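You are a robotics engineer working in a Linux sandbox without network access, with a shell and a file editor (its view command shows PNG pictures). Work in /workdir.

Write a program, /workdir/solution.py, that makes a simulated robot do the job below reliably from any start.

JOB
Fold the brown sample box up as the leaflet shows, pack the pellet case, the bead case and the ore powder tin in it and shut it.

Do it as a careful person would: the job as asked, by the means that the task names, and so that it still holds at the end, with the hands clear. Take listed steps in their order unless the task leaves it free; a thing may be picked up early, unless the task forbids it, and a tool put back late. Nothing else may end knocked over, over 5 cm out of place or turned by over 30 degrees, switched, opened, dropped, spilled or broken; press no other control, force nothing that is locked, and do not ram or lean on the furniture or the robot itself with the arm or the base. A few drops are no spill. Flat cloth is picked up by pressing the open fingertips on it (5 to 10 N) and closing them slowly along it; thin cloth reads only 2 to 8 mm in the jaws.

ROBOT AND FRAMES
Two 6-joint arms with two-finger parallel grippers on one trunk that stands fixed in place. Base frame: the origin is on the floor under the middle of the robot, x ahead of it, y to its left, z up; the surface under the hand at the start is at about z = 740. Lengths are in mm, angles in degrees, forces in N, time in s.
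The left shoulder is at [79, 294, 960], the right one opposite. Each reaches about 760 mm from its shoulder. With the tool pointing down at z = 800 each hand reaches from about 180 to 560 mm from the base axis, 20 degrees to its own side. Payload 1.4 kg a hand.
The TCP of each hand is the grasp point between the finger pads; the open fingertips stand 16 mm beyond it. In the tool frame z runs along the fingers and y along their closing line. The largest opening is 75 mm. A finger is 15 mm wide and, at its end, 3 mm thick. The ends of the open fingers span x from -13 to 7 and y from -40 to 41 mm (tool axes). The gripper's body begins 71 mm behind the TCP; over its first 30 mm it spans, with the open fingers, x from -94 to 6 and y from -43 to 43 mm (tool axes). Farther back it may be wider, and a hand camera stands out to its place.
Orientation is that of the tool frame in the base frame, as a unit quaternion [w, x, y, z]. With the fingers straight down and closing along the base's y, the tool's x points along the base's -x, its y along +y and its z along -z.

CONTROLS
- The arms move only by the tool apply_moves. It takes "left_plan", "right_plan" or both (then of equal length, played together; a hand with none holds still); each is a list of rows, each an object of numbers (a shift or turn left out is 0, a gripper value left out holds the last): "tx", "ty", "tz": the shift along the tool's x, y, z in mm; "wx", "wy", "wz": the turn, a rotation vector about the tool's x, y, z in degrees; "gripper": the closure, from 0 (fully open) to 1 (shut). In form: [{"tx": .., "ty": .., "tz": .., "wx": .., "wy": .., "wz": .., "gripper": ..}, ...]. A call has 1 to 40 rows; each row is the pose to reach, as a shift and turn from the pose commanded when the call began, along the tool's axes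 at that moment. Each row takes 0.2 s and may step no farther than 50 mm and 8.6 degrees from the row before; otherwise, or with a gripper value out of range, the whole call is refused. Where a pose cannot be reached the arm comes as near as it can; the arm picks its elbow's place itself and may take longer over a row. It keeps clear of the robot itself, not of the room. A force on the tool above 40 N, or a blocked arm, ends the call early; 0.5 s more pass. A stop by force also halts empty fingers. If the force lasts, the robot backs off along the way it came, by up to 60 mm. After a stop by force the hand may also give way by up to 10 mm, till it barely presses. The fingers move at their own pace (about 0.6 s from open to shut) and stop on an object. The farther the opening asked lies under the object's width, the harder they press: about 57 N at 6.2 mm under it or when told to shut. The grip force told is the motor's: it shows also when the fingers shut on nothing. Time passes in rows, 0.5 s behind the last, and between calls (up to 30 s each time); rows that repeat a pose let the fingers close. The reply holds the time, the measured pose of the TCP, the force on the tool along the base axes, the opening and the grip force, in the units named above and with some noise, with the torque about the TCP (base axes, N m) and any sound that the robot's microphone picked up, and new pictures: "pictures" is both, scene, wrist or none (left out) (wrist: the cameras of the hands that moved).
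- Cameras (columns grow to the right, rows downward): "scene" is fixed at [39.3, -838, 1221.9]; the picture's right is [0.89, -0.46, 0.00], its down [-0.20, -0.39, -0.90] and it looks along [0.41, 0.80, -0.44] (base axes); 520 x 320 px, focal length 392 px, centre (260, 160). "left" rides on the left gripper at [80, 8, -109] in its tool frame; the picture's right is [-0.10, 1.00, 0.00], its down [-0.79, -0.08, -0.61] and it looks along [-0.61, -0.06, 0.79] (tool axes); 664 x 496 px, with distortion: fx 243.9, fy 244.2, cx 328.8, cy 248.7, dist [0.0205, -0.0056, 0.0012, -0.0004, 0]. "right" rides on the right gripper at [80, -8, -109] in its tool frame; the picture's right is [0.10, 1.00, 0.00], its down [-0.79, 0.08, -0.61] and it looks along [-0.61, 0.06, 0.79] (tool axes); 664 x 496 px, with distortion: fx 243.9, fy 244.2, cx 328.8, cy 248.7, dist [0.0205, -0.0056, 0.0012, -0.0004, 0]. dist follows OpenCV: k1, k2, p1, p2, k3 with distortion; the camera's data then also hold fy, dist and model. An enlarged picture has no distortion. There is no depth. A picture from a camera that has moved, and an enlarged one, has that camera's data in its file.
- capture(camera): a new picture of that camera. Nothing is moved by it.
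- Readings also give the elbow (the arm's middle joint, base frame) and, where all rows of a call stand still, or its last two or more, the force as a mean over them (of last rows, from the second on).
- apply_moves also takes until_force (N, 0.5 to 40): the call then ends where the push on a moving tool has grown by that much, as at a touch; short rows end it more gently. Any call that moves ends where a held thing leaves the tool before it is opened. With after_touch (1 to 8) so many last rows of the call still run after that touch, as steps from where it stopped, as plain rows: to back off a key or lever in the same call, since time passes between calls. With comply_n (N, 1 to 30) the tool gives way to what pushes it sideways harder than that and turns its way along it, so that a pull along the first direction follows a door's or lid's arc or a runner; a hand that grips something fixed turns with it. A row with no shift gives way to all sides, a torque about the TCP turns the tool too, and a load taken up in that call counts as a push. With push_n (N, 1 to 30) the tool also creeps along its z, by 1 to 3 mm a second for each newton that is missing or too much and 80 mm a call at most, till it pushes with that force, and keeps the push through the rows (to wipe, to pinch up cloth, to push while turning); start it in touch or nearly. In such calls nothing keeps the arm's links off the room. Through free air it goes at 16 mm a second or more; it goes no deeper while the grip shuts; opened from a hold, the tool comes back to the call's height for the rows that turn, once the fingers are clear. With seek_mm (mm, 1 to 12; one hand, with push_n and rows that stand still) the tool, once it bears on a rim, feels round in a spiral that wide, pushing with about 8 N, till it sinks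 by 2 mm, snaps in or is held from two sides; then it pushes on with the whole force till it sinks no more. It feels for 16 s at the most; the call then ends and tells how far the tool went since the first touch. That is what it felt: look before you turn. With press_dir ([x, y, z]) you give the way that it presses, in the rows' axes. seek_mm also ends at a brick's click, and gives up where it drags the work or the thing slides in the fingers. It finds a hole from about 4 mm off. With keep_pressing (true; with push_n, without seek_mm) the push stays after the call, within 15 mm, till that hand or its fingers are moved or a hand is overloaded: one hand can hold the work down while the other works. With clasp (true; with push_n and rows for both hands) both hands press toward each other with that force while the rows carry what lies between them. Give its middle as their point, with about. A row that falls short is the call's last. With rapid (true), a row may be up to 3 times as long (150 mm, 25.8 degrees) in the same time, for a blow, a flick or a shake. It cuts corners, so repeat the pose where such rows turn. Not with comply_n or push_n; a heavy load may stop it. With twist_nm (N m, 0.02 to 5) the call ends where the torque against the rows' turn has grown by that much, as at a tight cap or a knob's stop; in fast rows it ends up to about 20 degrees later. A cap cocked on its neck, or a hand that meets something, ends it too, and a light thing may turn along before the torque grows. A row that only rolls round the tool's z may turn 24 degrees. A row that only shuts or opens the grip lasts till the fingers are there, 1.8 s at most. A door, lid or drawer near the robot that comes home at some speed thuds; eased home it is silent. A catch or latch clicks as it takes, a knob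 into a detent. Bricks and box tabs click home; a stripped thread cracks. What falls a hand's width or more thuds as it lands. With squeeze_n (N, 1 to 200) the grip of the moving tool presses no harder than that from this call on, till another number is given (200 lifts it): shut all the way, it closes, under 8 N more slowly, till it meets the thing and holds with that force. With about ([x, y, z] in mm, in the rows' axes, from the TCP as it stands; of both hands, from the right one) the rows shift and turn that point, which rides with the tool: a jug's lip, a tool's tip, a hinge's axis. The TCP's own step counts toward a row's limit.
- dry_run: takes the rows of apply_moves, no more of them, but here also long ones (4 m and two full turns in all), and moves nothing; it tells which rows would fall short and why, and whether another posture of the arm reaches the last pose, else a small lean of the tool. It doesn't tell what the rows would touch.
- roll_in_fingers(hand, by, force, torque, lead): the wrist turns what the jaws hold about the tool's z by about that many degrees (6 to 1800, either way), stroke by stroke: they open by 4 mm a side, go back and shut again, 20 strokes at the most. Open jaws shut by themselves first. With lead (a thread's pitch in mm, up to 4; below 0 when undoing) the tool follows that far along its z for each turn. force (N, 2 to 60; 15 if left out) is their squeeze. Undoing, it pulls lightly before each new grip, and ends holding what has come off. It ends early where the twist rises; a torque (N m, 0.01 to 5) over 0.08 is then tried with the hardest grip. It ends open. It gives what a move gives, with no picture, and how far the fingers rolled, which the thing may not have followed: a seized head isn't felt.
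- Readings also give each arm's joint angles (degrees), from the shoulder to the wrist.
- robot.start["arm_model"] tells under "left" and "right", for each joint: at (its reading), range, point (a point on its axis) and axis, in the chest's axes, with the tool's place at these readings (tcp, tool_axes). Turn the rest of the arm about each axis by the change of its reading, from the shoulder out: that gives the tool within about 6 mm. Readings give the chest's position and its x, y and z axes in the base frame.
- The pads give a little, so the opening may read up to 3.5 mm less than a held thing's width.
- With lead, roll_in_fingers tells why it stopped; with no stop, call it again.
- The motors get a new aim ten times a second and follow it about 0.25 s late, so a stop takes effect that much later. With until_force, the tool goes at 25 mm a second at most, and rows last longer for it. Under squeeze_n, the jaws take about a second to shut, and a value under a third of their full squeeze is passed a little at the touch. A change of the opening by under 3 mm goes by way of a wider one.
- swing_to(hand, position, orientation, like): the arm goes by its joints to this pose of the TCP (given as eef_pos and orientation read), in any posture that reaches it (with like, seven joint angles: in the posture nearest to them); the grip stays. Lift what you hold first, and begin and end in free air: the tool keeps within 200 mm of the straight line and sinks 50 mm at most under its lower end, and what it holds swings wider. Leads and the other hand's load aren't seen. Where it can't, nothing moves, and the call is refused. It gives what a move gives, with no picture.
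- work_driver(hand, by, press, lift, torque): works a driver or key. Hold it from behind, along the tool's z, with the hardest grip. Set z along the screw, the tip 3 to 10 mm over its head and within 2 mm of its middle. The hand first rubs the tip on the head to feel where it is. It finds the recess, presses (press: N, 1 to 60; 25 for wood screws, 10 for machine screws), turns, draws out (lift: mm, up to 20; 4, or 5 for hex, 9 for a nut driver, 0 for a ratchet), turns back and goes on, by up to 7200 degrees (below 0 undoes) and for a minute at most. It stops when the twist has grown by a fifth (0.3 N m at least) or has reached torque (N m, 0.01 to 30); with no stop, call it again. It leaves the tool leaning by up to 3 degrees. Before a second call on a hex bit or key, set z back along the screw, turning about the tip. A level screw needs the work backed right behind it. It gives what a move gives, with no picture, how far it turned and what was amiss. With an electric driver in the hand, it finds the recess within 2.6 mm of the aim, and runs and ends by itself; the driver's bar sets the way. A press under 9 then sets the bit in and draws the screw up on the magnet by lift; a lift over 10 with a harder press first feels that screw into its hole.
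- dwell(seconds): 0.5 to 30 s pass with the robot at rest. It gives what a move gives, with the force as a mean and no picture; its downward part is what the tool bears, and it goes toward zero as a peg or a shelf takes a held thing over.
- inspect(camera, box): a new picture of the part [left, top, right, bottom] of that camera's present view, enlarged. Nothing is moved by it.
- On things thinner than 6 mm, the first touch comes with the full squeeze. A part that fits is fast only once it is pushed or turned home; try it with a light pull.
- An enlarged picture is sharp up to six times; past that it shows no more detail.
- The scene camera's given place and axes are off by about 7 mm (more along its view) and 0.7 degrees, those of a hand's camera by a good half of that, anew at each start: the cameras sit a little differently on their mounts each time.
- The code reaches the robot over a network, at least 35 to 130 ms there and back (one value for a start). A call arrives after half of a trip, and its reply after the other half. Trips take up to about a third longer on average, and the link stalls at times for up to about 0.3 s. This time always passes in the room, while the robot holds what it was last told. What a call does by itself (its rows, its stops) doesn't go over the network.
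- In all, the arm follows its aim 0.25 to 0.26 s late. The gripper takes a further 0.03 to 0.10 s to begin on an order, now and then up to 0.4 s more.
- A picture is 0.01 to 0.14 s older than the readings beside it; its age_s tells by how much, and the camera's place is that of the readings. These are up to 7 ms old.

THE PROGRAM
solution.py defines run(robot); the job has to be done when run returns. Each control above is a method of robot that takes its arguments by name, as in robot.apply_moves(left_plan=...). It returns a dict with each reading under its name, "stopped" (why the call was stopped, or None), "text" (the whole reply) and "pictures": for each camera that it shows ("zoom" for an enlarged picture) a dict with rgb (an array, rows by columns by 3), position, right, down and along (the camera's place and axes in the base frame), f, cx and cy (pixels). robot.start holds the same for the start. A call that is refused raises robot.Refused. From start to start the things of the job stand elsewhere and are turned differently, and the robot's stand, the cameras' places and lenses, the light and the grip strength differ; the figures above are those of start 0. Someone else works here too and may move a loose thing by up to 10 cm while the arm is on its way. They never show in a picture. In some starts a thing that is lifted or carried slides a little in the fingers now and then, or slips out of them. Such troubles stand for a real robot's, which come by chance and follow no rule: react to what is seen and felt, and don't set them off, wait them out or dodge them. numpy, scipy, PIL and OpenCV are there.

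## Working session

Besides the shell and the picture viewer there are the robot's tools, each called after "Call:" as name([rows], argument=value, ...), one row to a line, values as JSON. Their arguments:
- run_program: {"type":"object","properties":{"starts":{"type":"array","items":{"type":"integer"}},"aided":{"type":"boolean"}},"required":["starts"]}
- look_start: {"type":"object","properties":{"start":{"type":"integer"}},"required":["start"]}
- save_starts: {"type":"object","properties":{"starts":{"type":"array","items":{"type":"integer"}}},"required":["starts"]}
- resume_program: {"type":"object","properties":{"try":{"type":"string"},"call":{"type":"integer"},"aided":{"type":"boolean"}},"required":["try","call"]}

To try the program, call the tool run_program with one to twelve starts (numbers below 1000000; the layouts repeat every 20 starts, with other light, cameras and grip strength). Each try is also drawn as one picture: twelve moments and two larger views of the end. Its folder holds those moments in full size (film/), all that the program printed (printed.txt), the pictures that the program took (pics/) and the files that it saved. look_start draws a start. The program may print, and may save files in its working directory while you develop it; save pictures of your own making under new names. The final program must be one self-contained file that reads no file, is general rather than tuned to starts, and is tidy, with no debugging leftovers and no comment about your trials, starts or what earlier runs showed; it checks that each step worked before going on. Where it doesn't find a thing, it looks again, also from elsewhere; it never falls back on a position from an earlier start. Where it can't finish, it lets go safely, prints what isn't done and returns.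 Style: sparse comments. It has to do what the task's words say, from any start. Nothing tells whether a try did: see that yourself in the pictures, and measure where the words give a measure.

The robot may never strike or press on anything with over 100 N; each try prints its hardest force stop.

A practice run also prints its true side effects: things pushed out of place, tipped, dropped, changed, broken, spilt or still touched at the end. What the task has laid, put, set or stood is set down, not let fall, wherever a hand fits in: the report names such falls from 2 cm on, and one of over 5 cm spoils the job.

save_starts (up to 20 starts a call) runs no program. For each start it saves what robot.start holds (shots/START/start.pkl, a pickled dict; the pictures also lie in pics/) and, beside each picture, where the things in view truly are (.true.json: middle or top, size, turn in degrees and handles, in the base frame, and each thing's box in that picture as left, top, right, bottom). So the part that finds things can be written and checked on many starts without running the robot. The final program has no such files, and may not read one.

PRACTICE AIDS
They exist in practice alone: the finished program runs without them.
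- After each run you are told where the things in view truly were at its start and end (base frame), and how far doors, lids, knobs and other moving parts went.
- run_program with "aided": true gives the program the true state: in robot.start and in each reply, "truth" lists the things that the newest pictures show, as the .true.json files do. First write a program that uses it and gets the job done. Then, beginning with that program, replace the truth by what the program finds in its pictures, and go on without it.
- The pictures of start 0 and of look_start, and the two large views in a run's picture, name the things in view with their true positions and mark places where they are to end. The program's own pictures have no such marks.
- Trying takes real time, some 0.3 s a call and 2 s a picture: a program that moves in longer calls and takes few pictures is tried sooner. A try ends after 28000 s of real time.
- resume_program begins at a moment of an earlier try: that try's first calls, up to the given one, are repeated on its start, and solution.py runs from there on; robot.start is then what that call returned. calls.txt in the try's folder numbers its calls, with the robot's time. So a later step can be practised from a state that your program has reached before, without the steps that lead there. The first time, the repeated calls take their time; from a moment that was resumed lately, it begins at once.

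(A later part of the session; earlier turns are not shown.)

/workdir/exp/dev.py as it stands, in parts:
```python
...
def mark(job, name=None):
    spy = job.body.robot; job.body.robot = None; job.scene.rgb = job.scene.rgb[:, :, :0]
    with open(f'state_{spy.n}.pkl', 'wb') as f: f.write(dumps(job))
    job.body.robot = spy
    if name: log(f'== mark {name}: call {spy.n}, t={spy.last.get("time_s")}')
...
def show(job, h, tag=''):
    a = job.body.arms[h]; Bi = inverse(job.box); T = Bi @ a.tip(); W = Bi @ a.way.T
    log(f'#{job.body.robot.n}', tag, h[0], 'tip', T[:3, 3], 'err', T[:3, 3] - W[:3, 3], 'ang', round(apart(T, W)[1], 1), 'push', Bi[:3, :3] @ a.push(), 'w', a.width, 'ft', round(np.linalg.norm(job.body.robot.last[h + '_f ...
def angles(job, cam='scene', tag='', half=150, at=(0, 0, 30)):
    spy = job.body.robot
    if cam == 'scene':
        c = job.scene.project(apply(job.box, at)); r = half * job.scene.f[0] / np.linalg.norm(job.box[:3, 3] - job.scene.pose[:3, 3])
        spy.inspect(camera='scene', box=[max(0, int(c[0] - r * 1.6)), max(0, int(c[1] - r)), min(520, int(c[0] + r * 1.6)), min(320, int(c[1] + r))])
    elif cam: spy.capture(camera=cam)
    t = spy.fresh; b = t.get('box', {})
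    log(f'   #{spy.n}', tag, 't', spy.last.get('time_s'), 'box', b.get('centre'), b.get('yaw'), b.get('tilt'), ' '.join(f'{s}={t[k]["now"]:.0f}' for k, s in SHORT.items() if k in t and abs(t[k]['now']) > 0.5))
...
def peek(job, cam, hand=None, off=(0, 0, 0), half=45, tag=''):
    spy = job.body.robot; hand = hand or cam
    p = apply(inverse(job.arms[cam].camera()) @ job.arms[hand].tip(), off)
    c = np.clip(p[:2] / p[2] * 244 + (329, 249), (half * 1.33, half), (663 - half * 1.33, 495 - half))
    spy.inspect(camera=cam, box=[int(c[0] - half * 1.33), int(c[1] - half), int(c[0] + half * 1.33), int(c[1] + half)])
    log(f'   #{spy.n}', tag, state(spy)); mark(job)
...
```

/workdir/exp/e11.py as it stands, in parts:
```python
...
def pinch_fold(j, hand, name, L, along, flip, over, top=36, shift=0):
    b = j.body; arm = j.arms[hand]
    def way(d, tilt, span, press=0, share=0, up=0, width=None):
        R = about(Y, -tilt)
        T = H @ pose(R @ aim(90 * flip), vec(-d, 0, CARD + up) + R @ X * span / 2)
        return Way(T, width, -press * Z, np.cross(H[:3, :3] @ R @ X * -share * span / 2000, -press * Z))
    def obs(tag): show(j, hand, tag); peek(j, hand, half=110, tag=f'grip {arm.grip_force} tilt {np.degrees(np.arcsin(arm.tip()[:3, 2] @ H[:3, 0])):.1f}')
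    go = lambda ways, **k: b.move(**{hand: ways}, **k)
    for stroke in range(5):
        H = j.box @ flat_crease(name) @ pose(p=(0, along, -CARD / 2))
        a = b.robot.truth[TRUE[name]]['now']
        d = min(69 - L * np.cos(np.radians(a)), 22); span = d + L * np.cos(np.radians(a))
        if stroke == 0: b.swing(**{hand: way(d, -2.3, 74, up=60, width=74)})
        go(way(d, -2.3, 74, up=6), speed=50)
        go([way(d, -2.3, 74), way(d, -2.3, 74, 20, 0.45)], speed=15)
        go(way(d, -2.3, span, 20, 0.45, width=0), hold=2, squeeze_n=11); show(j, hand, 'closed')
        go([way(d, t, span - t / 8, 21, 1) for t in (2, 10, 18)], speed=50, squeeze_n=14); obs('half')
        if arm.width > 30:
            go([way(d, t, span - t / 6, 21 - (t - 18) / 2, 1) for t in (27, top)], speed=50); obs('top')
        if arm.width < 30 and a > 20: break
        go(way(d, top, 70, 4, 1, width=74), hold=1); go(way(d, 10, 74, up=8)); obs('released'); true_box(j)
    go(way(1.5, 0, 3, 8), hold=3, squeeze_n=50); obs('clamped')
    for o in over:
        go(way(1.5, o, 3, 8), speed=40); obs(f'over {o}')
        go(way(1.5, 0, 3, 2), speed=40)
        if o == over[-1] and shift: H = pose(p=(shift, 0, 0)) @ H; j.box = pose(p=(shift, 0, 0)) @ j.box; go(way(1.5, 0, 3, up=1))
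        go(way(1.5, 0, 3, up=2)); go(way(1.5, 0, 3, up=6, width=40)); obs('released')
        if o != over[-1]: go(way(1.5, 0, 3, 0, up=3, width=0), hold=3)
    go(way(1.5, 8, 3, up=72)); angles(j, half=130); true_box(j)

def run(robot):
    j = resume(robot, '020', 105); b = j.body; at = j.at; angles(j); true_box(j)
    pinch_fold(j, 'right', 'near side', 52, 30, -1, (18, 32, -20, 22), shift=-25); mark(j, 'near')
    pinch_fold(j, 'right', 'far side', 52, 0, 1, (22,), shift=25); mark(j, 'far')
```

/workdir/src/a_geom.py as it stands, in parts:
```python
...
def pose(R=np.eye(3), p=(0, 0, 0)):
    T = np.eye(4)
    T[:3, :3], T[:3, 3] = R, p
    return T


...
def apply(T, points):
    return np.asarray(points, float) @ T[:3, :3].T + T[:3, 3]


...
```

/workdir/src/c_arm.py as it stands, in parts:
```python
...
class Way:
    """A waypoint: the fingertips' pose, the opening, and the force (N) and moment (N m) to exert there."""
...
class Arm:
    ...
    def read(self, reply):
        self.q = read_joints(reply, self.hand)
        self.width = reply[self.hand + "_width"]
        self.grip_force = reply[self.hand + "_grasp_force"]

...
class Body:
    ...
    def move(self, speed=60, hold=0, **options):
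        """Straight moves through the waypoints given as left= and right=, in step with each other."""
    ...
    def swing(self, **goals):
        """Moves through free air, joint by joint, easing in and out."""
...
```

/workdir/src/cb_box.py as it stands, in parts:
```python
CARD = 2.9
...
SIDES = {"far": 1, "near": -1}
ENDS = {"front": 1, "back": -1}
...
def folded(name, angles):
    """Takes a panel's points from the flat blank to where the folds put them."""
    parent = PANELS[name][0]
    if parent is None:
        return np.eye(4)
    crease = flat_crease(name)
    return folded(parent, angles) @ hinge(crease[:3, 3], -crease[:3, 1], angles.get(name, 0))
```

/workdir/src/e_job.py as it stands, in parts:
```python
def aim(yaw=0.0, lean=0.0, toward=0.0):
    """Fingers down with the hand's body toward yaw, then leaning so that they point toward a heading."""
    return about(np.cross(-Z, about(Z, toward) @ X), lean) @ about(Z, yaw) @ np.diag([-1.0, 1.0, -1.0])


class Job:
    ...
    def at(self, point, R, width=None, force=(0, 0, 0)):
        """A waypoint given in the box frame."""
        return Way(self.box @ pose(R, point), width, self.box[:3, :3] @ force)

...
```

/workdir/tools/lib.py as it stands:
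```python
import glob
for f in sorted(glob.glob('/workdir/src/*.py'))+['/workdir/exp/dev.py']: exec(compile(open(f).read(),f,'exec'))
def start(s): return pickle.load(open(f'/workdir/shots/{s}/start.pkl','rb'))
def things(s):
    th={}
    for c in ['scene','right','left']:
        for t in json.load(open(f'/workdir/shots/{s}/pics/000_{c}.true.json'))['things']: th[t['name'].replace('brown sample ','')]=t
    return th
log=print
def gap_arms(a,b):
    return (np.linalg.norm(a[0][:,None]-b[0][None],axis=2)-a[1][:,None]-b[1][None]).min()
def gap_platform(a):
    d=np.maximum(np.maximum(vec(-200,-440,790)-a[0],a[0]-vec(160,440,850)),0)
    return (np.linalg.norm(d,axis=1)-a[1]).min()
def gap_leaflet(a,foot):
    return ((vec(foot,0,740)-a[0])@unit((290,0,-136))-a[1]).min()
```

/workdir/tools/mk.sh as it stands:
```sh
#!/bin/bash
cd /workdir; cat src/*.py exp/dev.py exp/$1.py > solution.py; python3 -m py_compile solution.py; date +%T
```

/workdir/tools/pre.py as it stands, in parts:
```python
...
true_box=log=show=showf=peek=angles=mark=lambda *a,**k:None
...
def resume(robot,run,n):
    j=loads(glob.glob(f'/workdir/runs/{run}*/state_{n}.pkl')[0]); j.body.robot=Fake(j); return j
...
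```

View /workdir/pics/m.png

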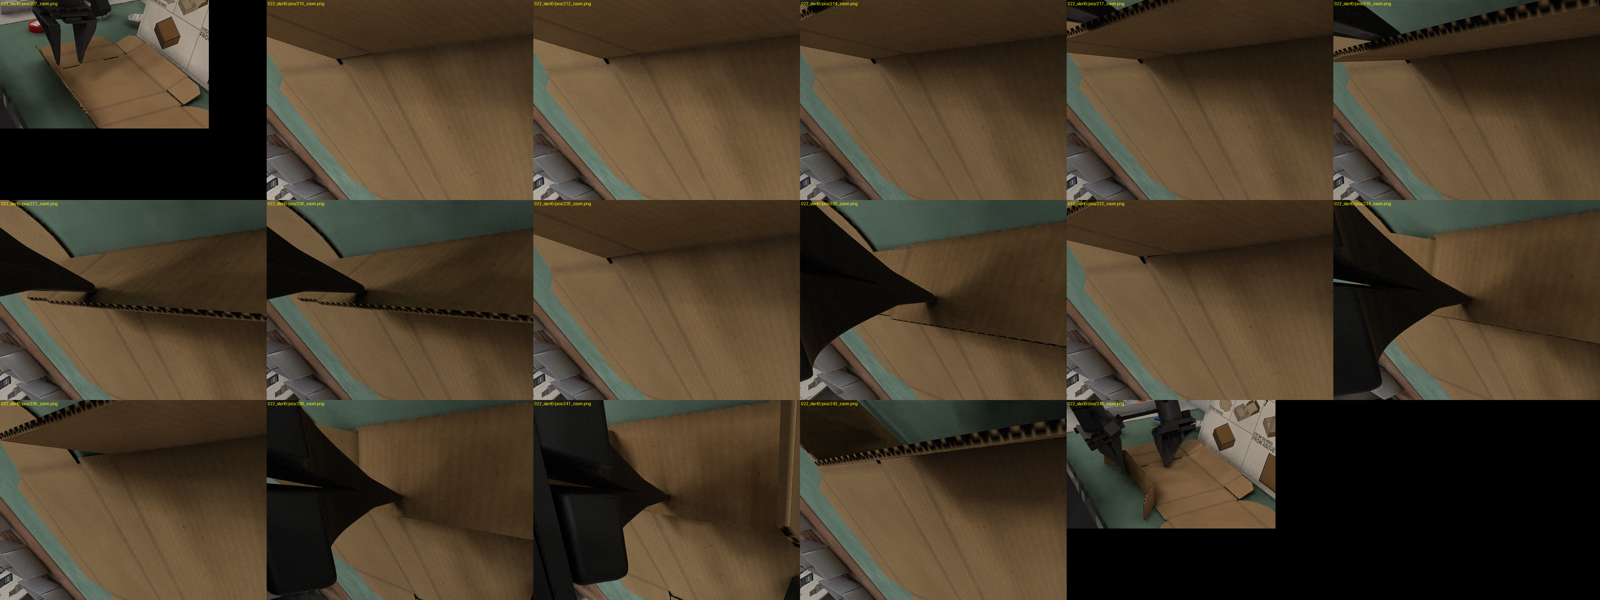

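```bash
cd /workdir
python3 - <<'EOF'
s=open('exp/e11.py').read()
s=s[:s.index('def run')].replace("up=60, width=74","up=45, width=74").replace("go(way(1.5, 0, 3, up=2)); go(way(1.5, 0, 3, up=6, width=40))","go(way(1.5, 0, 3, up=2)); go(way(-6, 0, 3, up=6, width=40))").replace("go(way(1.5, 8, 3, up=72))","go(way(-8, 8, 3, up=72))")
s+='''
def fold_ear(j, hand, name, R, top=132):
    b = j.body; side, end, _ = name.split(); u, v = SIDES[side], ENDS[end]
    t = b.robot.truth; tn = {'far': 'left', 'near': 'right'}[side]
    a, e0 = t[tn + ' side']['now'], t[f'{tn} {end} ear']['now']
    def f(e, off=6, up=0, F=0):
        T = folded(name, {side + ' side': a, name: e})
        return j.at(apply(T, (u * 116, v * 128, CARD / 2 - off)) + up * Z, R, 0, F * T[:3, 2])
    b.move(**{hand: [f(e0, 24, 45), f(e0, 24)]}, speed=80)
    b.move(**{hand: [f(e, F=max(e, 0) / 130) for e in np.linspace(e0, top, 10)]}, speed=50); show(j, hand, name); peek(j, hand, half=130)
    b.move(**{hand: [f(100), f(65, 14), f(65, 14, 45)]}, speed=80); peek(j, hand, half=160)
def hold(j, hand, point, R, P=15):
    j.body.move(**{hand: [j.at((*point, 80), R, 0), j.at((*point, 3), R), j.at((*point, 3), R, force=(0, 0, -P))]}, speed=80)
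def unhold(j, hand):
    w = j.arms[hand].way
    j.body.move(**{hand: [Way(w.T), Way(pose(p=75 * Z) @ w.T)]}, speed=80)
'''
open('exp/p1.py','w').write(s)
open('exp/e13.py','w').write(s+'''
def run(robot):
    j = resume(robot, '022', 208); b = j.body; at = j.at; angles(j); true_box(j)
    unhold(j, 'left'); b.move(left=at((-30, 160, 100), aim(0, 30, -85)), speed=100)
    b.swing(right=at((-84, -50, 70), aim(90), 30))
    b.move(right=[at((-84, -50, 15), aim(90))]); b.move(right=at((-84, -50, 15), aim(90), 0), squeeze_n=200)
    b.move(right=at((-134, -50, 15), aim(90))); b.move(right=at((-134, -50, 15), aim(90), 30)); b.move(right=at((-134, -50, 75), aim(90)))
    j.box = j.box @ pose(p=(-50, 0, 0)); angles(j); true_box(j)
    b.move(right=at((20, 0, 75), aim(90)))
    pinch_fold(j, 'right', 'far side', 52, 0, 1, (45,), shift=15, top=42); mark(j, 'far')
    RL, RR = aim(0, 30, -55), aim(0, 30, 55)
    b.move(right=at((0, -130, 80), RR, 0), speed=100); hold(j, 'left', (0, 50), RL)
    fold_ear(j, 'right', 'far back ear', RR); fold_ear(j, 'right', 'near back ear', RR)
    unhold(j, 'left'); b.move(left=at((0, 130, 80), RL), speed=100); hold(j, 'right', (0, -20), RR)
    fold_ear(j, 'left', 'far front ear', RL); fold_ear(j, 'left', 'near front ear', RL); angles(j); mark(j, 'ears')
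''')
EOF
python3 tools/pre.py e13 2>&1 | tail -5; tools/mk.sh e13
```

```text
line [60, 42] arms/platform/leaflet [158.8  -2.7 144.4]
line [62, 40] arms/platform/leaflet [163.7 -24.   86.4]
line [62, 41] arms/platform/leaflet [105.3 -24.  154.8]
line [62, 42] arms/platform/leaflet [124.6  -1.6 154.8]
checked; leads over limit: {}
01:35:42
```

```bash
cd /workdir && ls -la . src exp tools runs && wc -l src/*.py exp/*.py tools/*
```

```text
.:
total 84
drwxr-xr-x 10 agent agent  4096 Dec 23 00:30 .
drwxr-xr-x 22 root  root   4096 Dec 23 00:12 ..
drwxr-xr-x  2 agent agent  4096 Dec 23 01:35 __pycache__
drwxr-xr-x  2 agent agent  4096 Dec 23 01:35 exp
drwxr-xr-x  2 agent agent  4096 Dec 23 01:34 pics
drwxr-xr-x 23 agent agent  4096 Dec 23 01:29 runs
drwxr-xr-x 22 agent agent  4096 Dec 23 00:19 shots
-rw-r--r--  1 agent agent 37838 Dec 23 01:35 solution.py
drwxr-xr-x  2 agent agent  4096 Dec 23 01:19 src
drwxr-xr-x  3 agent agent  4096 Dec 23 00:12 start0
drwxr-xr-x  2 agent agent  4096 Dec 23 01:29 tools

exp:
total 80
drwxr-xr-x  2 agent agent 4096 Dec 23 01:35 .
drwxr-xr-x 10 agent agent 4096 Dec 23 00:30 ..
-rw-r--r--  1 agent agent 4026 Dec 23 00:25 base0.py
-rw-r--r--  1 agent agent 5372 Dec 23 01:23 dev.py
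-rw-r--r--  1 agent agent 1285 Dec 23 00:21 e1.py
-rw-r--r--  1 agent agent 1521 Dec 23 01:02 e10.py
-rw-r--r--  1 agent agent 2454 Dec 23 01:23 e11.py
-rw-r--r--  1 agent agent 1226 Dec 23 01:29 e12.py
-rw-r--r--  1 agent agent 4286 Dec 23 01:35 e13.py
-rw-r--r--  1 agent agent 2048 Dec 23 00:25 e2.py
-rw-r--r--  1 agent agent 2230 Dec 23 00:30 e3.py
-rw-r--r--  1 agent agent 1283 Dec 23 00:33 e4.py
-rw-r--r--  1 agent agent 1211 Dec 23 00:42 e5.py
-rw-r--r--  1 agent agent 2034 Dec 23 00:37 e6.py
-rw-r--r--  1 agent agent 2895 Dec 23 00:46 e7.py
-rw-r--r--  1 agent agent 1004 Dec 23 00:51 e8.py
-rw-r--r--  1 agent agent 1814 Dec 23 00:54 e9.py
-rw-r--r--  1 agent agent 3175 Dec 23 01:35 p1.py

runs:
total 92
drwxr-xr-x 23 agent agent 4096 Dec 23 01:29 .
drwxr-xr-x 10 agent agent 4096 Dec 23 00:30 ..
drwxr-xr-x  4 agent agent 4096 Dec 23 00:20 002_start11
drwxr-xr-x  4 agent agent 4096 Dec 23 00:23 003_start0
drwxr-xr-x  4 agent agent 4096 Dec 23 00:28 004_start0
drwxr-xr-x  4 agent agent 4096 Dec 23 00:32 005_start0
drwxr-xr-x  4 agent agent 4096 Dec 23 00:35 006_start0
drwxr-xr-x  4 agent agent 4096 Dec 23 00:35 007_start0
drwxr-xr-x  4 agent agent 4096 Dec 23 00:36 008_start0
drwxr-xr-x  4 agent agent 4096 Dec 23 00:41 009_start0
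drwxr-xr-x  4 agent agent 4096 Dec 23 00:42 010_start0
drwxr-xr-x  4 agent agent 4096 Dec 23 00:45 011_start0
drwxr-xr-x  4 agent agent 4096 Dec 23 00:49 012_start0
drwxr-xr-x  4 agent agent 4096 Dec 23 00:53 013_start0
drwxr-xr-x  4 agent agent 4096 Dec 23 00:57 014_start0
drwxr-xr-x  4 agent agent 4096 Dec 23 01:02 015_start0
drwxr-xr-x  4 agent agent 4096 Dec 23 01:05 016_start0
drwxr-xr-x  4 agent agent 4096 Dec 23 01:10 017_start0
drwxr-xr-x  4 agent agent 4096 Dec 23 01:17 018_start0
drwxr-xr-x  4 agent agent 4096 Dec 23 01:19 019_start0
drwxr-xr-x  4 agent agent 4096 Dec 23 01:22 020_start0
drwxr-xr-x  4 agent agent 4096 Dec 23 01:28 021_start0
drwxr-xr-x  4 agent agent 4096 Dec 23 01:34 022_start0

src:
total 48
drwxr-xr-x  2 agent agent  4096 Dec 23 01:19 .
drwxr-xr-x 10 agent agent  4096 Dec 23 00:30 ..
-rw-r--r--  1 agent agent  3151 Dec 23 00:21 a_geom.py
-rw-r--r--  1 agent agent  1974 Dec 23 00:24 b_view.py
-rw-r--r--  1 agent agent 10238 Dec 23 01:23 c_arm.py
-rw-r--r--  1 agent agent  2355 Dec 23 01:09 cb_box.py
-rw-r--r--  1 agent agent  8885 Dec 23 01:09 d_calib.py
-rw-r--r--  1 agent agent  1577 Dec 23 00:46 e_job.py

tools:
total 72
drwxr-xr-x  2 agent agent 4096 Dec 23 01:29 .
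drwxr-xr-x 10 agent agent 4096 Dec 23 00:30 ..
-rw-r--r--  1 agent agent  771 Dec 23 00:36 lib.py
-rwxr-xr-x  1 agent agent  118 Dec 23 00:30 mk.sh
-rw-r--r--  1 agent agent  468 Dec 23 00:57 mont.py
-rwxr-xr-x  1 agent agent  278 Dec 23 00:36 out.sh
-rw-r--r--  1 agent agent 2135 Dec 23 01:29 pre.py
-rw-r--r--  1 agent agent  888 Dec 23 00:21 t1.py
-rw-r--r--  1 agent agent 1115 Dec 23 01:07 t10.py
-rw-r--r--  1 agent agent  513 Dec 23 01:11 t11.py
-rw-r--r--  1 agent agent  757 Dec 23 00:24 t2.py
-rw-r--r--  1 agent agent 4018 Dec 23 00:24 t3.py
-rw-r--r--  1 agent agent 2254 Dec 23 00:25 t4.py
-rw-r--r--  1 agent agent 1578 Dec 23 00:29 t5.py
-rw-r--r--  1 agent agent 2858 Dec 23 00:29 t6.py
-rw-r--r--  1 agent agent 1261 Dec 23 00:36 t7.py
-rw-r--r--  1 agent agent  572 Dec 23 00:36 t8.py
-rw-r--r--  1 agent agent 1039 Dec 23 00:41 t9.py
  104 src/a_geom.py
   40 src/b_view.py
  207 src/c_arm.py
   40 src/cb_box.py
  169 src/d_calib.py
   40 src/e_job.py
   85 exp/base0.py
   86 exp/dev.py
   20 exp/e1.py
   22 exp/e10.py
   35 exp/e11.py
   19 exp/e12.py
   62 exp/e13.py
   40 exp/e2.py
   30 exp/e3.py
   23 exp/e4.py
   17 exp/e5.py
   34 exp/e6.py
   38 exp/e7.py
   15 exp/e8.py
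   27 exp/e9.py
   47 exp/p1.py
   16 tools/lib.py
    2 tools/mk.sh
   11 tools/mont.py
    2 tools/out.sh
   36 tools/pre.py
   18 tools/t1.py
   19 tools/t10.py
    7 tools/t11.py
   16 tools/t2.py
   79 tools/t3.py
   36 tools/t4.py
   29 tools/t5.py
   48 tools/t6.py
   20 tools/t7.py
    6 tools/t8.py
   19 tools/t9.py
 1564 total
```

```bash
cd /workdir && cat src/a_geom.py src/b_view.py src/c_arm.py src/cb_box.py
```

```text
import numpy as np
import cv2
from scipy.spatial.transform import Rotation
from scipy.optimize import least_squares
from scipy import ndimage

HANDS = ("left", "right")
X, Y, Z = np.eye(3)


def vec(*values):
    return np.array(values, float)


def unit(v):
    v = np.asarray(v, float)
    return v / np.linalg.norm(v)


def turn(vector):
    return cv2.Rodrigues(np.asarray(vector, float))[0]


def about(axis, degrees):
    return turn(unit(axis) * np.radians(degrees))


def turn_of(R):
    return Rotation.from_matrix(R).as_rotvec()


def pose(R=np.eye(3), p=(0, 0, 0)):
    T = np.eye(4)
    T[:3, :3], T[:3, 3] = R, p
    return T


def inverse(T):
    return pose(T[:3, :3].T, -T[:3, :3].T @ T[:3, 3])


def apply(T, points):
    return np.asarray(points, float) @ T[:3, :3].T + T[:3, 3]


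def hinge(point, axis, degrees):
    R = about(axis, degrees)
    return pose(R, np.asarray(point, float) - R @ point)


def blend(A, B, s):
    R = A[:3, :3] @ turn(s * turn_of(A[:3, :3].T @ B[:3, :3]))
    return pose(R, A[:3, 3] + s * (B[:3, 3] - A[:3, 3]))


def apart(A, B):
    return np.linalg.norm(A[:3, 3] - B[:3, 3]), np.degrees(np.linalg.norm(turn_of(A[:3, :3].T @ B[:3, :3])))


def read_pose(reply, hand):
    w, x, y, z = reply[hand + "_orientation"]
    return pose(Rotation.from_quat([x, y, z, w]).as_matrix(), reply[hand + "_eef_pos"])


def read_joints(reply, hand):
    return np.delete(np.array(reply[hand + "_joint angles"], float), 2)


class Chain:
    """Kinematics of one arm; joint angles in degrees."""

    def __init__(self, start, hand):
        model = start["arm_model"][hand]
        chest = np.array(start["chest position"], float)
        self.at, self.limits, self.points, self.axes = (
            np.delete(np.array(model[key], float), 2, axis=0) for key in ("at", "range", "point", "axis"))
        self.points += chest
        self.axes /= np.linalg.norm(self.axes, axis=1)[:, None]
        self.tool = pose(Rotation.from_matrix(np.array(model["tool_axes"]).T).as_matrix(), model["tcp"] + chest)

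    def forward(self, q):
        R, p = np.eye(3), np.zeros(3)
        points, axes = np.empty((6, 3)), np.empty((6, 3))
        for i, angle in enumerate(np.radians(q - self.at)):
            points[i], axes[i] = R @ self.points[i] + p, R @ self.axes[i]
            R = R @ turn(self.axes[i] * angle)
            p = points[i] - R @ self.points[i]
        return pose(R, p) @ self.tool, points, axes

    def jacobian(self, q):
        T, points, axes = self.forward(q)
        return T, np.vstack([np.cross(axes, T[:3, 3] - points).T, axes.T])

    def solve(self, goal, q):
        q, weight = np.array(q, float), vec(1, 1, 1, 200, 200, 200)
        for _ in range(40):
            T, J = self.jacobian(q)
            miss = weight * np.r_[goal[:3, 3] - T[:3, 3], turn_of(goal[:3, :3] @ T[:3, :3].T)]
            if np.linalg.norm(miss) < 0.02:
                break
            J = J * weight[:, None]
            step = np.degrees(np.linalg.solve(J.T @ J + 25 * np.eye(6), J.T @ miss))
            q = np.clip(q + step * min(1, 25 / np.abs(step).max()), *self.limits.T)
        return q, np.linalg.norm(miss)


class View:
    """A picture with its lens and the place that the readings give for its camera."""

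    def __init__(self, picture):
        self.rgb = np.asarray(picture["rgb"], np.uint8)
        self.f = vec(picture["f"], picture.get("fy", picture["f"]))
        self.centre = vec(picture["cx"], picture["cy"]) - 0.5
        self.dist = np.array(picture.get("dist", np.zeros(5)), float)
        axes = np.column_stack([picture[key] for key in ("right", "down", "along")])
        self.pose = pose(Rotation.from_matrix(axes).as_matrix(), picture["position"])

    def pixels(self, points):
        """Pixels of points given in the camera's frame."""
        xy = np.clip(points[..., :2] / np.maximum(points[..., 2:], 1.0), -2, 2)
        x, y = xy[..., 0], xy[..., 1]
        k1, k2, p1, p2 = self.dist[:4]
        r2 = np.minimum(x * x + y * y, 3.5)
        gain = 1 + k1 * r2 + k2 * r2 * r2
        bent = np.stack([x * gain + 2 * p1 * x * y + p2 * (r2 + 2 * x * x),
                         y * gain + p1 * (r2 + 2 * y * y) + 2 * p2 * x * y], -1)
        return np.where(points[..., 2:] > 1.0, bent * self.f + self.centre, -1e3)

    def project(self, points, camera=None):
        return self.pixels(apply(inverse(self.pose if camera is None else camera), points))

    def rays(self, pixels):
        K = np.array([[self.f[0], 0, self.centre[0]], [0, self.f[1], self.centre[1]], [0, 0, 1]])
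        xy = cv2.undistortPoints(np.asarray(pixels, float).reshape(-1, 1, 2), K, self.dist).reshape(-1, 2)
        return np.column_stack([xy, np.ones(len(xy))])

    def on_level(self, pixels, height, camera=None):
        camera = self.pose if camera is None else camera
        rays = self.rays(pixels) @ camera[:3, :3].T
        return camera[:3, 3] + rays * (height - camera[2, 3]) / rays[:, 2:]

    def inside(self, pixels, margin=0):
        height, width = self.rgb.shape[:2]
        return ((pixels >= margin) & (pixels <= vec(width, height) - 1 - margin)).all(-1)


TABLE = 740.0
OPEN = 75.0
TIP = pose(p=(0, 0, 16))
MOUNT = {"left": pose(turn(np.radians((-28.45, -31.38, 91.78))), (80.0, 7.85, -109.3)),
         "right": pose(turn(np.radians((-30.57, -27.73, 81.11))), (80.2, -7.85, -109.7))}
STIFFNESS = np.radians(vec(80, 80, 80, 10, 10, 10))  # N m per degree
FRICTION = vec(0.28, 0.8, 0.6, 0.5, 0.5, 0.45)  # degrees by which a joint trails its command
ERROR_SPREAD = np.array([
    (1.0, 1.0, 1.0, 2.5, 2.5, 2.5),  # joint zeros
    (2.5, 2.5, 5.0, 0.3, 0.3, 0.3),  # camera mount
    (3.0, 3.0, 3.0, 0.8, 0.8, 0.01),  # arm base
    (0.01, 0.08, 0.2, 0.4, 0.4, 0.01),  # sag per N m
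    (0.1, 0.03, 0.03, 0.05, 0.1, 0.1),  # backlash
    (1.0, 1.0, 1.0, 1.0, 1.0, 0.5)])  # gain in percent
ERROR_MEAN = np.zeros((6, 6))
ERROR_MEAN[3] = (0, 0.08, 0.2, 0.4, 0.4, 0)
ERROR_MEAN[4] = (0.1, 0, 0, 0, 0.03, 0.05)

# Balls (x, y, z, radius) that cover one finger and the rest of the hand, in the tool frame.
FINGER_BALLS = np.array([(3, 0, 13, 3), (-3, 0, 13, 3), (2, 1, 4, 4), (-10, 1, 4, 4), (2, 2, -6, 4), (-19, 1, -6, 4),
                         (0, 4, -18, 6), (-15, 4, -18, 5), (-29, 2, -18, 4), (-2, 8, -32, 8), (-22, 7, -32, 7),
                         (-42, 4, -32, 6), (-5, 13, -49, 11), (-30, 12, -50, 11), (-60, 8, -48, 9), (-88, 8, -56, 9)], float)
HAND_BALLS = np.array([(x, y, -72, 15) for x in (-9, -34, -58, -83) for y in (-27, 0, 27)]
                      + [(-44, 0, z, 31) for z in (-100, -130, -160)] + [(-85, 0, -98, 16)]
                      + [(x, 0, -122, 7) for x in (0, 20, 40, 60)] + [(88, 0, -120, 24)], float)


def nudge(x):
    return pose(turn(np.radians(x[3:6])), x[:3])


class Way:
    """A waypoint: the fingertips' pose, the opening, and the force (N) and moment (N m) to exert there."""

    def __init__(self, T, width=None, force=(0, 0, 0), moment=(0, 0, 0)):
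        self.T, self.width, self.force, self.moment = T, width, vec(*force), vec(*moment)

    def toward(self, other, s):
        return Way(blend(self.T, other.T, s), self.width if other.width is None else other.width,
                   self.force + s * (other.force - self.force), self.moment + s * (other.moment - self.moment))


class OutOfReach(Exception):
    pass


class Arm:
    """One arm: where its fingertips truly are, and what to command so that they get somewhere."""

    def __init__(self, start, hand):
        self.hand = hand
        self.chain = Chain(start, hand)
        self.errors = ERROR_MEAN.copy()
        self.sent = self.wanted = self.chain.at.copy()
        self.heading = np.zeros(6)
        self.read(start)
        self.way = Way(self.tip(), self.width)

    def read(self, reply):
        self.q = read_joints(reply, self.hand)
        self.width = reply[self.hand + "_width"]
        self.grip_force = reply[self.hand + "_grasp_force"]

    def weight_torque(self, q):
        T, points, axes = self.chain.forward(q)
        centres = np.array([points[0], (points[1] + points[2]) / 2, (points[2] + points[3]) / 2,
                            (points[3] + points[4]) / 2, points[5], apply(T, (-44, 0, -90))])
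        weights = 0.00981 * vec(0, 1.4, 1.0, 0.45, 0.35, 0.6)
        beyond = np.triu(np.ones((6, 6))) * weights
        levers = beyond @ centres - beyond.sum(1)[:, None] * points
        return axes[:, 1] * levers[:, 0] - axes[:, 0] * levers[:, 1]

    def bend(self, q, heading, errors):
        middle = vec(20, 40, 80, 50, 90, 0)
        return errors[0] + errors[3] * self.weight_torque(q) - errors[4] * heading + errors[5] * (q - middle) / 100

    def stand(self, errors):
        shoulder = pose(p=self.chain.points[0])
        return shoulder @ nudge(errors[2]) @ inverse(shoulder)

    def tool(self, q, heading, errors):
        return self.stand(errors) @ self.chain.forward(q + self.bend(q, heading, errors))[0]

    def tip(self):
        lag = self.sent - self.q
        load = STIFFNESS * (lag - np.clip(lag, -FRICTION, FRICTION))
        return self.tool(self.q - self.errors[3] * load / 2, self.heading, self.errors) @ TIP

    def mount(self, errors=None):
        return MOUNT[self.hand] @ nudge((self.errors if errors is None else errors)[1])

    def camera(self):
        return self.tip() @ inverse(TIP) @ self.mount()

    def joints_for(self, T, near):
        goal = inverse(self.stand(self.errors)) @ T @ inverse(TIP)
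        links, miss = self.chain.solve(goal, near + self.errors[0])
        q = links - self.bend(links - self.errors[0], np.zeros(6), self.errors)
        return q, miss + np.abs(q - np.clip(q, *self.chain.limits.T)).sum()

    def balls(self, q, width):
        """Centres and radii of balls that cover the hand and forearm."""
        T, points, axes = self.chain.forward(q)
        finger = FINGER_BALLS + (0, width / 2, 0, 0)
        hand = np.vstack([finger, finger * (1, -1, 1, 1), HAND_BALLS])
        roll = apply(T, (-44, 0, -166))
        forearm = points[3] + np.linspace(0, 1, 8)[:, None] * (points[2] - points[3])
        centres = np.vstack([apply(T, hand[:, :3]), roll + 1.4 * (points[4] - roll), forearm])
        return centres, np.r_[hand[:, 3], 35, np.full(8, 38)]

    def push(self):
        """The force that the fingertips exert, from how far the joints lag behind their command."""
        T, points, axes = self.chain.forward(self.q)
        levers = np.cross(axes, (T @ TIP)[:3, 3] - points) / 1000
        lag = self.sent - self.q
        return np.linalg.lstsq(levers / (STIFFNESS * FRICTION)[:, None], lag / FRICTION, rcond=None)[0]

    def command(self, q, way):
        """Joint command that brings the motors to q against friction and the force."""
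        self.heading = np.clip(self.heading + (q - self.wanted) / 0.15, -1, 1)
        self.wanted = q
        T, points, axes = self.chain.forward(q)
        torque = np.cross(axes, (T @ TIP)[:3, 3] - points) @ way.force / 1000 + axes @ way.moment
        lead = torque * (1 / STIFFNESS + self.errors[3] / 2)
        lead /= max(1, np.abs(lead).max() / 9.5, abs(lead[1:4].sum()) / 17)  # more would count as a blocked arm
        low, high = self.chain.limits.T
        return np.clip(q + FRICTION * self.heading + lead, low + 0.5, high - 0.5)


class Body:
    """Both arms, moved by the true poses of their fingertips."""

    def __init__(self, robot):
        self.robot = robot
        self.arms = {hand: Arm(robot.start, hand) for hand in HANDS}
        self.heard = ""

    def take(self, reply):
        for arm in self.arms.values():
            arm.read(reply)
        self.heard += reply["text"]
        return reply

    def play(self, rows, **options):
        """rows: for each hand a list of (joint angles, waypoint)."""
        count = max(map(len, rows.values()))
        rows = {hand: some + some[-1:] * (count - len(some)) for hand, some in rows.items()}
        for first in range(0, count, 40):
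            plans = {}
            for hand, some in rows.items():
                arm = self.arms[hand]
                origin = inverse(arm.chain.forward(arm.sent)[0])
                plans[hand + "_plan"] = []
                for q, way in some[first:first + 40]:
                    arm.sent, arm.way = arm.command(q, way), way
                    step = origin @ arm.chain.forward(arm.sent)[0]
                    values = *step[:3, 3], *np.degrees(turn_of(step[:3, :3])), np.clip(1 - way.width / OPEN, 0, 1)
                    plans[hand + "_plan"].append(dict(zip(("tx", "ty", "tz", "wx", "wy", "wz", "gripper"), map(float, values))))
            reply = self.take(self.robot.apply_moves(**plans, **options))
            if reply["stopped"] or "as far as" in reply["text"]:
                raise OutOfReach("an arm was held up")
        return reply

    def move(self, speed=60, hold=0, **options):
        """Straight moves through the waypoints given as left= and right=, in step with each other."""
        paths = {hand: options.pop(hand) for hand in HANDS if hand in options}
        paths = {hand: path if isinstance(path, list) else [path] for hand, path in paths.items()}
        rows = {hand: [(self.arms[hand].wanted, self.arms[hand].way)] for hand in paths}
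        for k in range(max(map(len, paths.values()))):
            legs = {hand: (rows[hand][-1][1], path[min(k, len(path) - 1)]) for hand, path in paths.items()}
            count = 1
            for a, b in legs.values():
                shift, angle = apart(a.T, b.T)
                count = max(count, shift / (0.2 * speed), angle / min(5, 0.1 * speed), np.linalg.norm(a.force - b.force) / 3)
            count = int(np.ceil(count))
            for hand, (a, b) in legs.items():
                for s in np.arange(1, count + 1) / count:
                    way = a.toward(b, s)
                    q, miss = self.arms[hand].joints_for(way.T, rows[hand][-1][0])
                    if miss > 3:
                        raise OutOfReach(f"the {hand} hand cannot reach {way.T[:3, 3].round()} {q}")
                    rows[hand].append((q, way))
        return self.play({hand: some[1:] + some[-1:] * hold for hand, some in rows.items()}, **options)

    def swing(self, **goals):
        """Moves through free air, joint by joint, easing in and out."""
        rows = {}
        for hand, way in goals.items():
            arm = self.arms[hand]
            q, miss = min((arm.joints_for(way.T, np.r_[arm.wanted[:5], roll]) for roll in (-80, 0, 80)), key=lambda r: r[1])
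            if miss > 3:
                raise OutOfReach(f"the {hand} hand cannot reach {way.T[:3, 3].round()} {q}")
            way = Way(way.T, arm.way.width if way.width is None else way.width)
            poses = [arm.chain.forward(arm.wanted + s * (q - arm.wanted))[0] for s in np.linspace(0, 1, 9)]
            shift, angle = 8 * np.max([apart(a, b) for a, b in zip(poses, poses[1:])], axis=0)
            count = int(max(shift / 21, angle / 4)) + 3
            eased = (1 - np.cos(np.pi * np.arange(1, count + 1) / count)) / 2
            rows[hand] = [(arm.wanted + s * (q - arm.wanted), way) for s in eased]
        return self.play(rows)

    def look(self, camera):
        view = View(self.robot.capture(camera=camera)["pictures"][camera])
        if camera in HANDS:
            view.pose = self.arms[camera].camera()
        return view


CARD = 2.9
# The box frame: origin under the floor's middle, x away from the robot, y toward the front wall.
# For each panel of the flat blank: its parent, a point of its crease, the way outward from there, its corners.
PANELS = {
    "floor": (None, (0, 0), (1, 0), [(84.4, -89.3), (84.4, 89.3), (-84.4, 89.3), (-84.4, -89.3)]),
    "front": ("floor", (0, 89.3), (0, 1), [(86, 89.3), (86, 142.6), (-86, 142.6), (-86, 89.3)]),
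    "top": ("front", (0, 142.6), (0, 1), [(81, 142.6), (81, 148.6), (-81, 148.6), (-81, 142.6)]),
    "inner": ("top", (0, 148.6), (0, 1), [(80.9, 148.6), (78.1, 199.2), (-78.1, 199.2), (-80.9, 148.6)]),
    "back": ("floor", (0, -89.3), (0, -1), [(-86, -89.3), (-86, -142.7), (86, -142.7), (86, -89.3)]),
    "lid": ("back", (0, -142.7), (0, -1), [(-78.6, -142.7), (-78.6, -310), (78.6, -310), (78.6, -142.7)]),
    "flap": ("lid", (0, -310), (0, -1), [(-74.2, -310), (-62.8, -353.5), (62.8, -353.5), (74.2, -310)])}
SIDES = {"far": 1, "near": -1}
ENDS = {"front": 1, "back": -1}
for side, u in SIDES.items():
    PANELS[side + " side"] = ("floor", (u * 84.4, 0), (u, 0),
                              (vec((84.4, -85.5), (136.5, -85.5), (136.5, 85.5), (84.4, 85.5)) * (u, 1))[::u])
    PANELS[side + " wing"] = ("lid", (u * 78.6, -241), (u, 0),
                              (vec((78.6, -302.8), (124, -284.8), (124, -197.5), (118.1, -185), (109.4, -170),
                                   (97.8, -156), (86, -149), (78.6, -149)) * (u, 1))[::u])
    for end, v in ENDS.items():
        PANELS[f"{side} {end} ear"] = (side + " side", (u * 111, v * 85.5), (0, v),
                                       (vec((134.6, 85.5), (134.6, 125.2), (124.5, 145.2), (87.5, 145.2),
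                                            (87.5, 85.5)) * (u, v))[::u * v])


def flat_crease(name):
    """A crease's frame in the flat blank: x outward over the panel, y along the crease, z up."""
    _, point, outward, _ = PANELS[name]
    return pose(np.column_stack([(*outward, 0), np.cross(Z, (*outward, 0)), Z]), (*point, CARD / 2))


def folded(name, angles):
    """Takes a panel's points from the flat blank to where the folds put them."""
    parent = PANELS[name][0]
    if parent is None:
        return np.eye(4)
    crease = flat_crease(name)
    return folded(parent, angles) @ hinge(crease[:3, 3], -crease[:3, 1], angles.get(name, 0))
```

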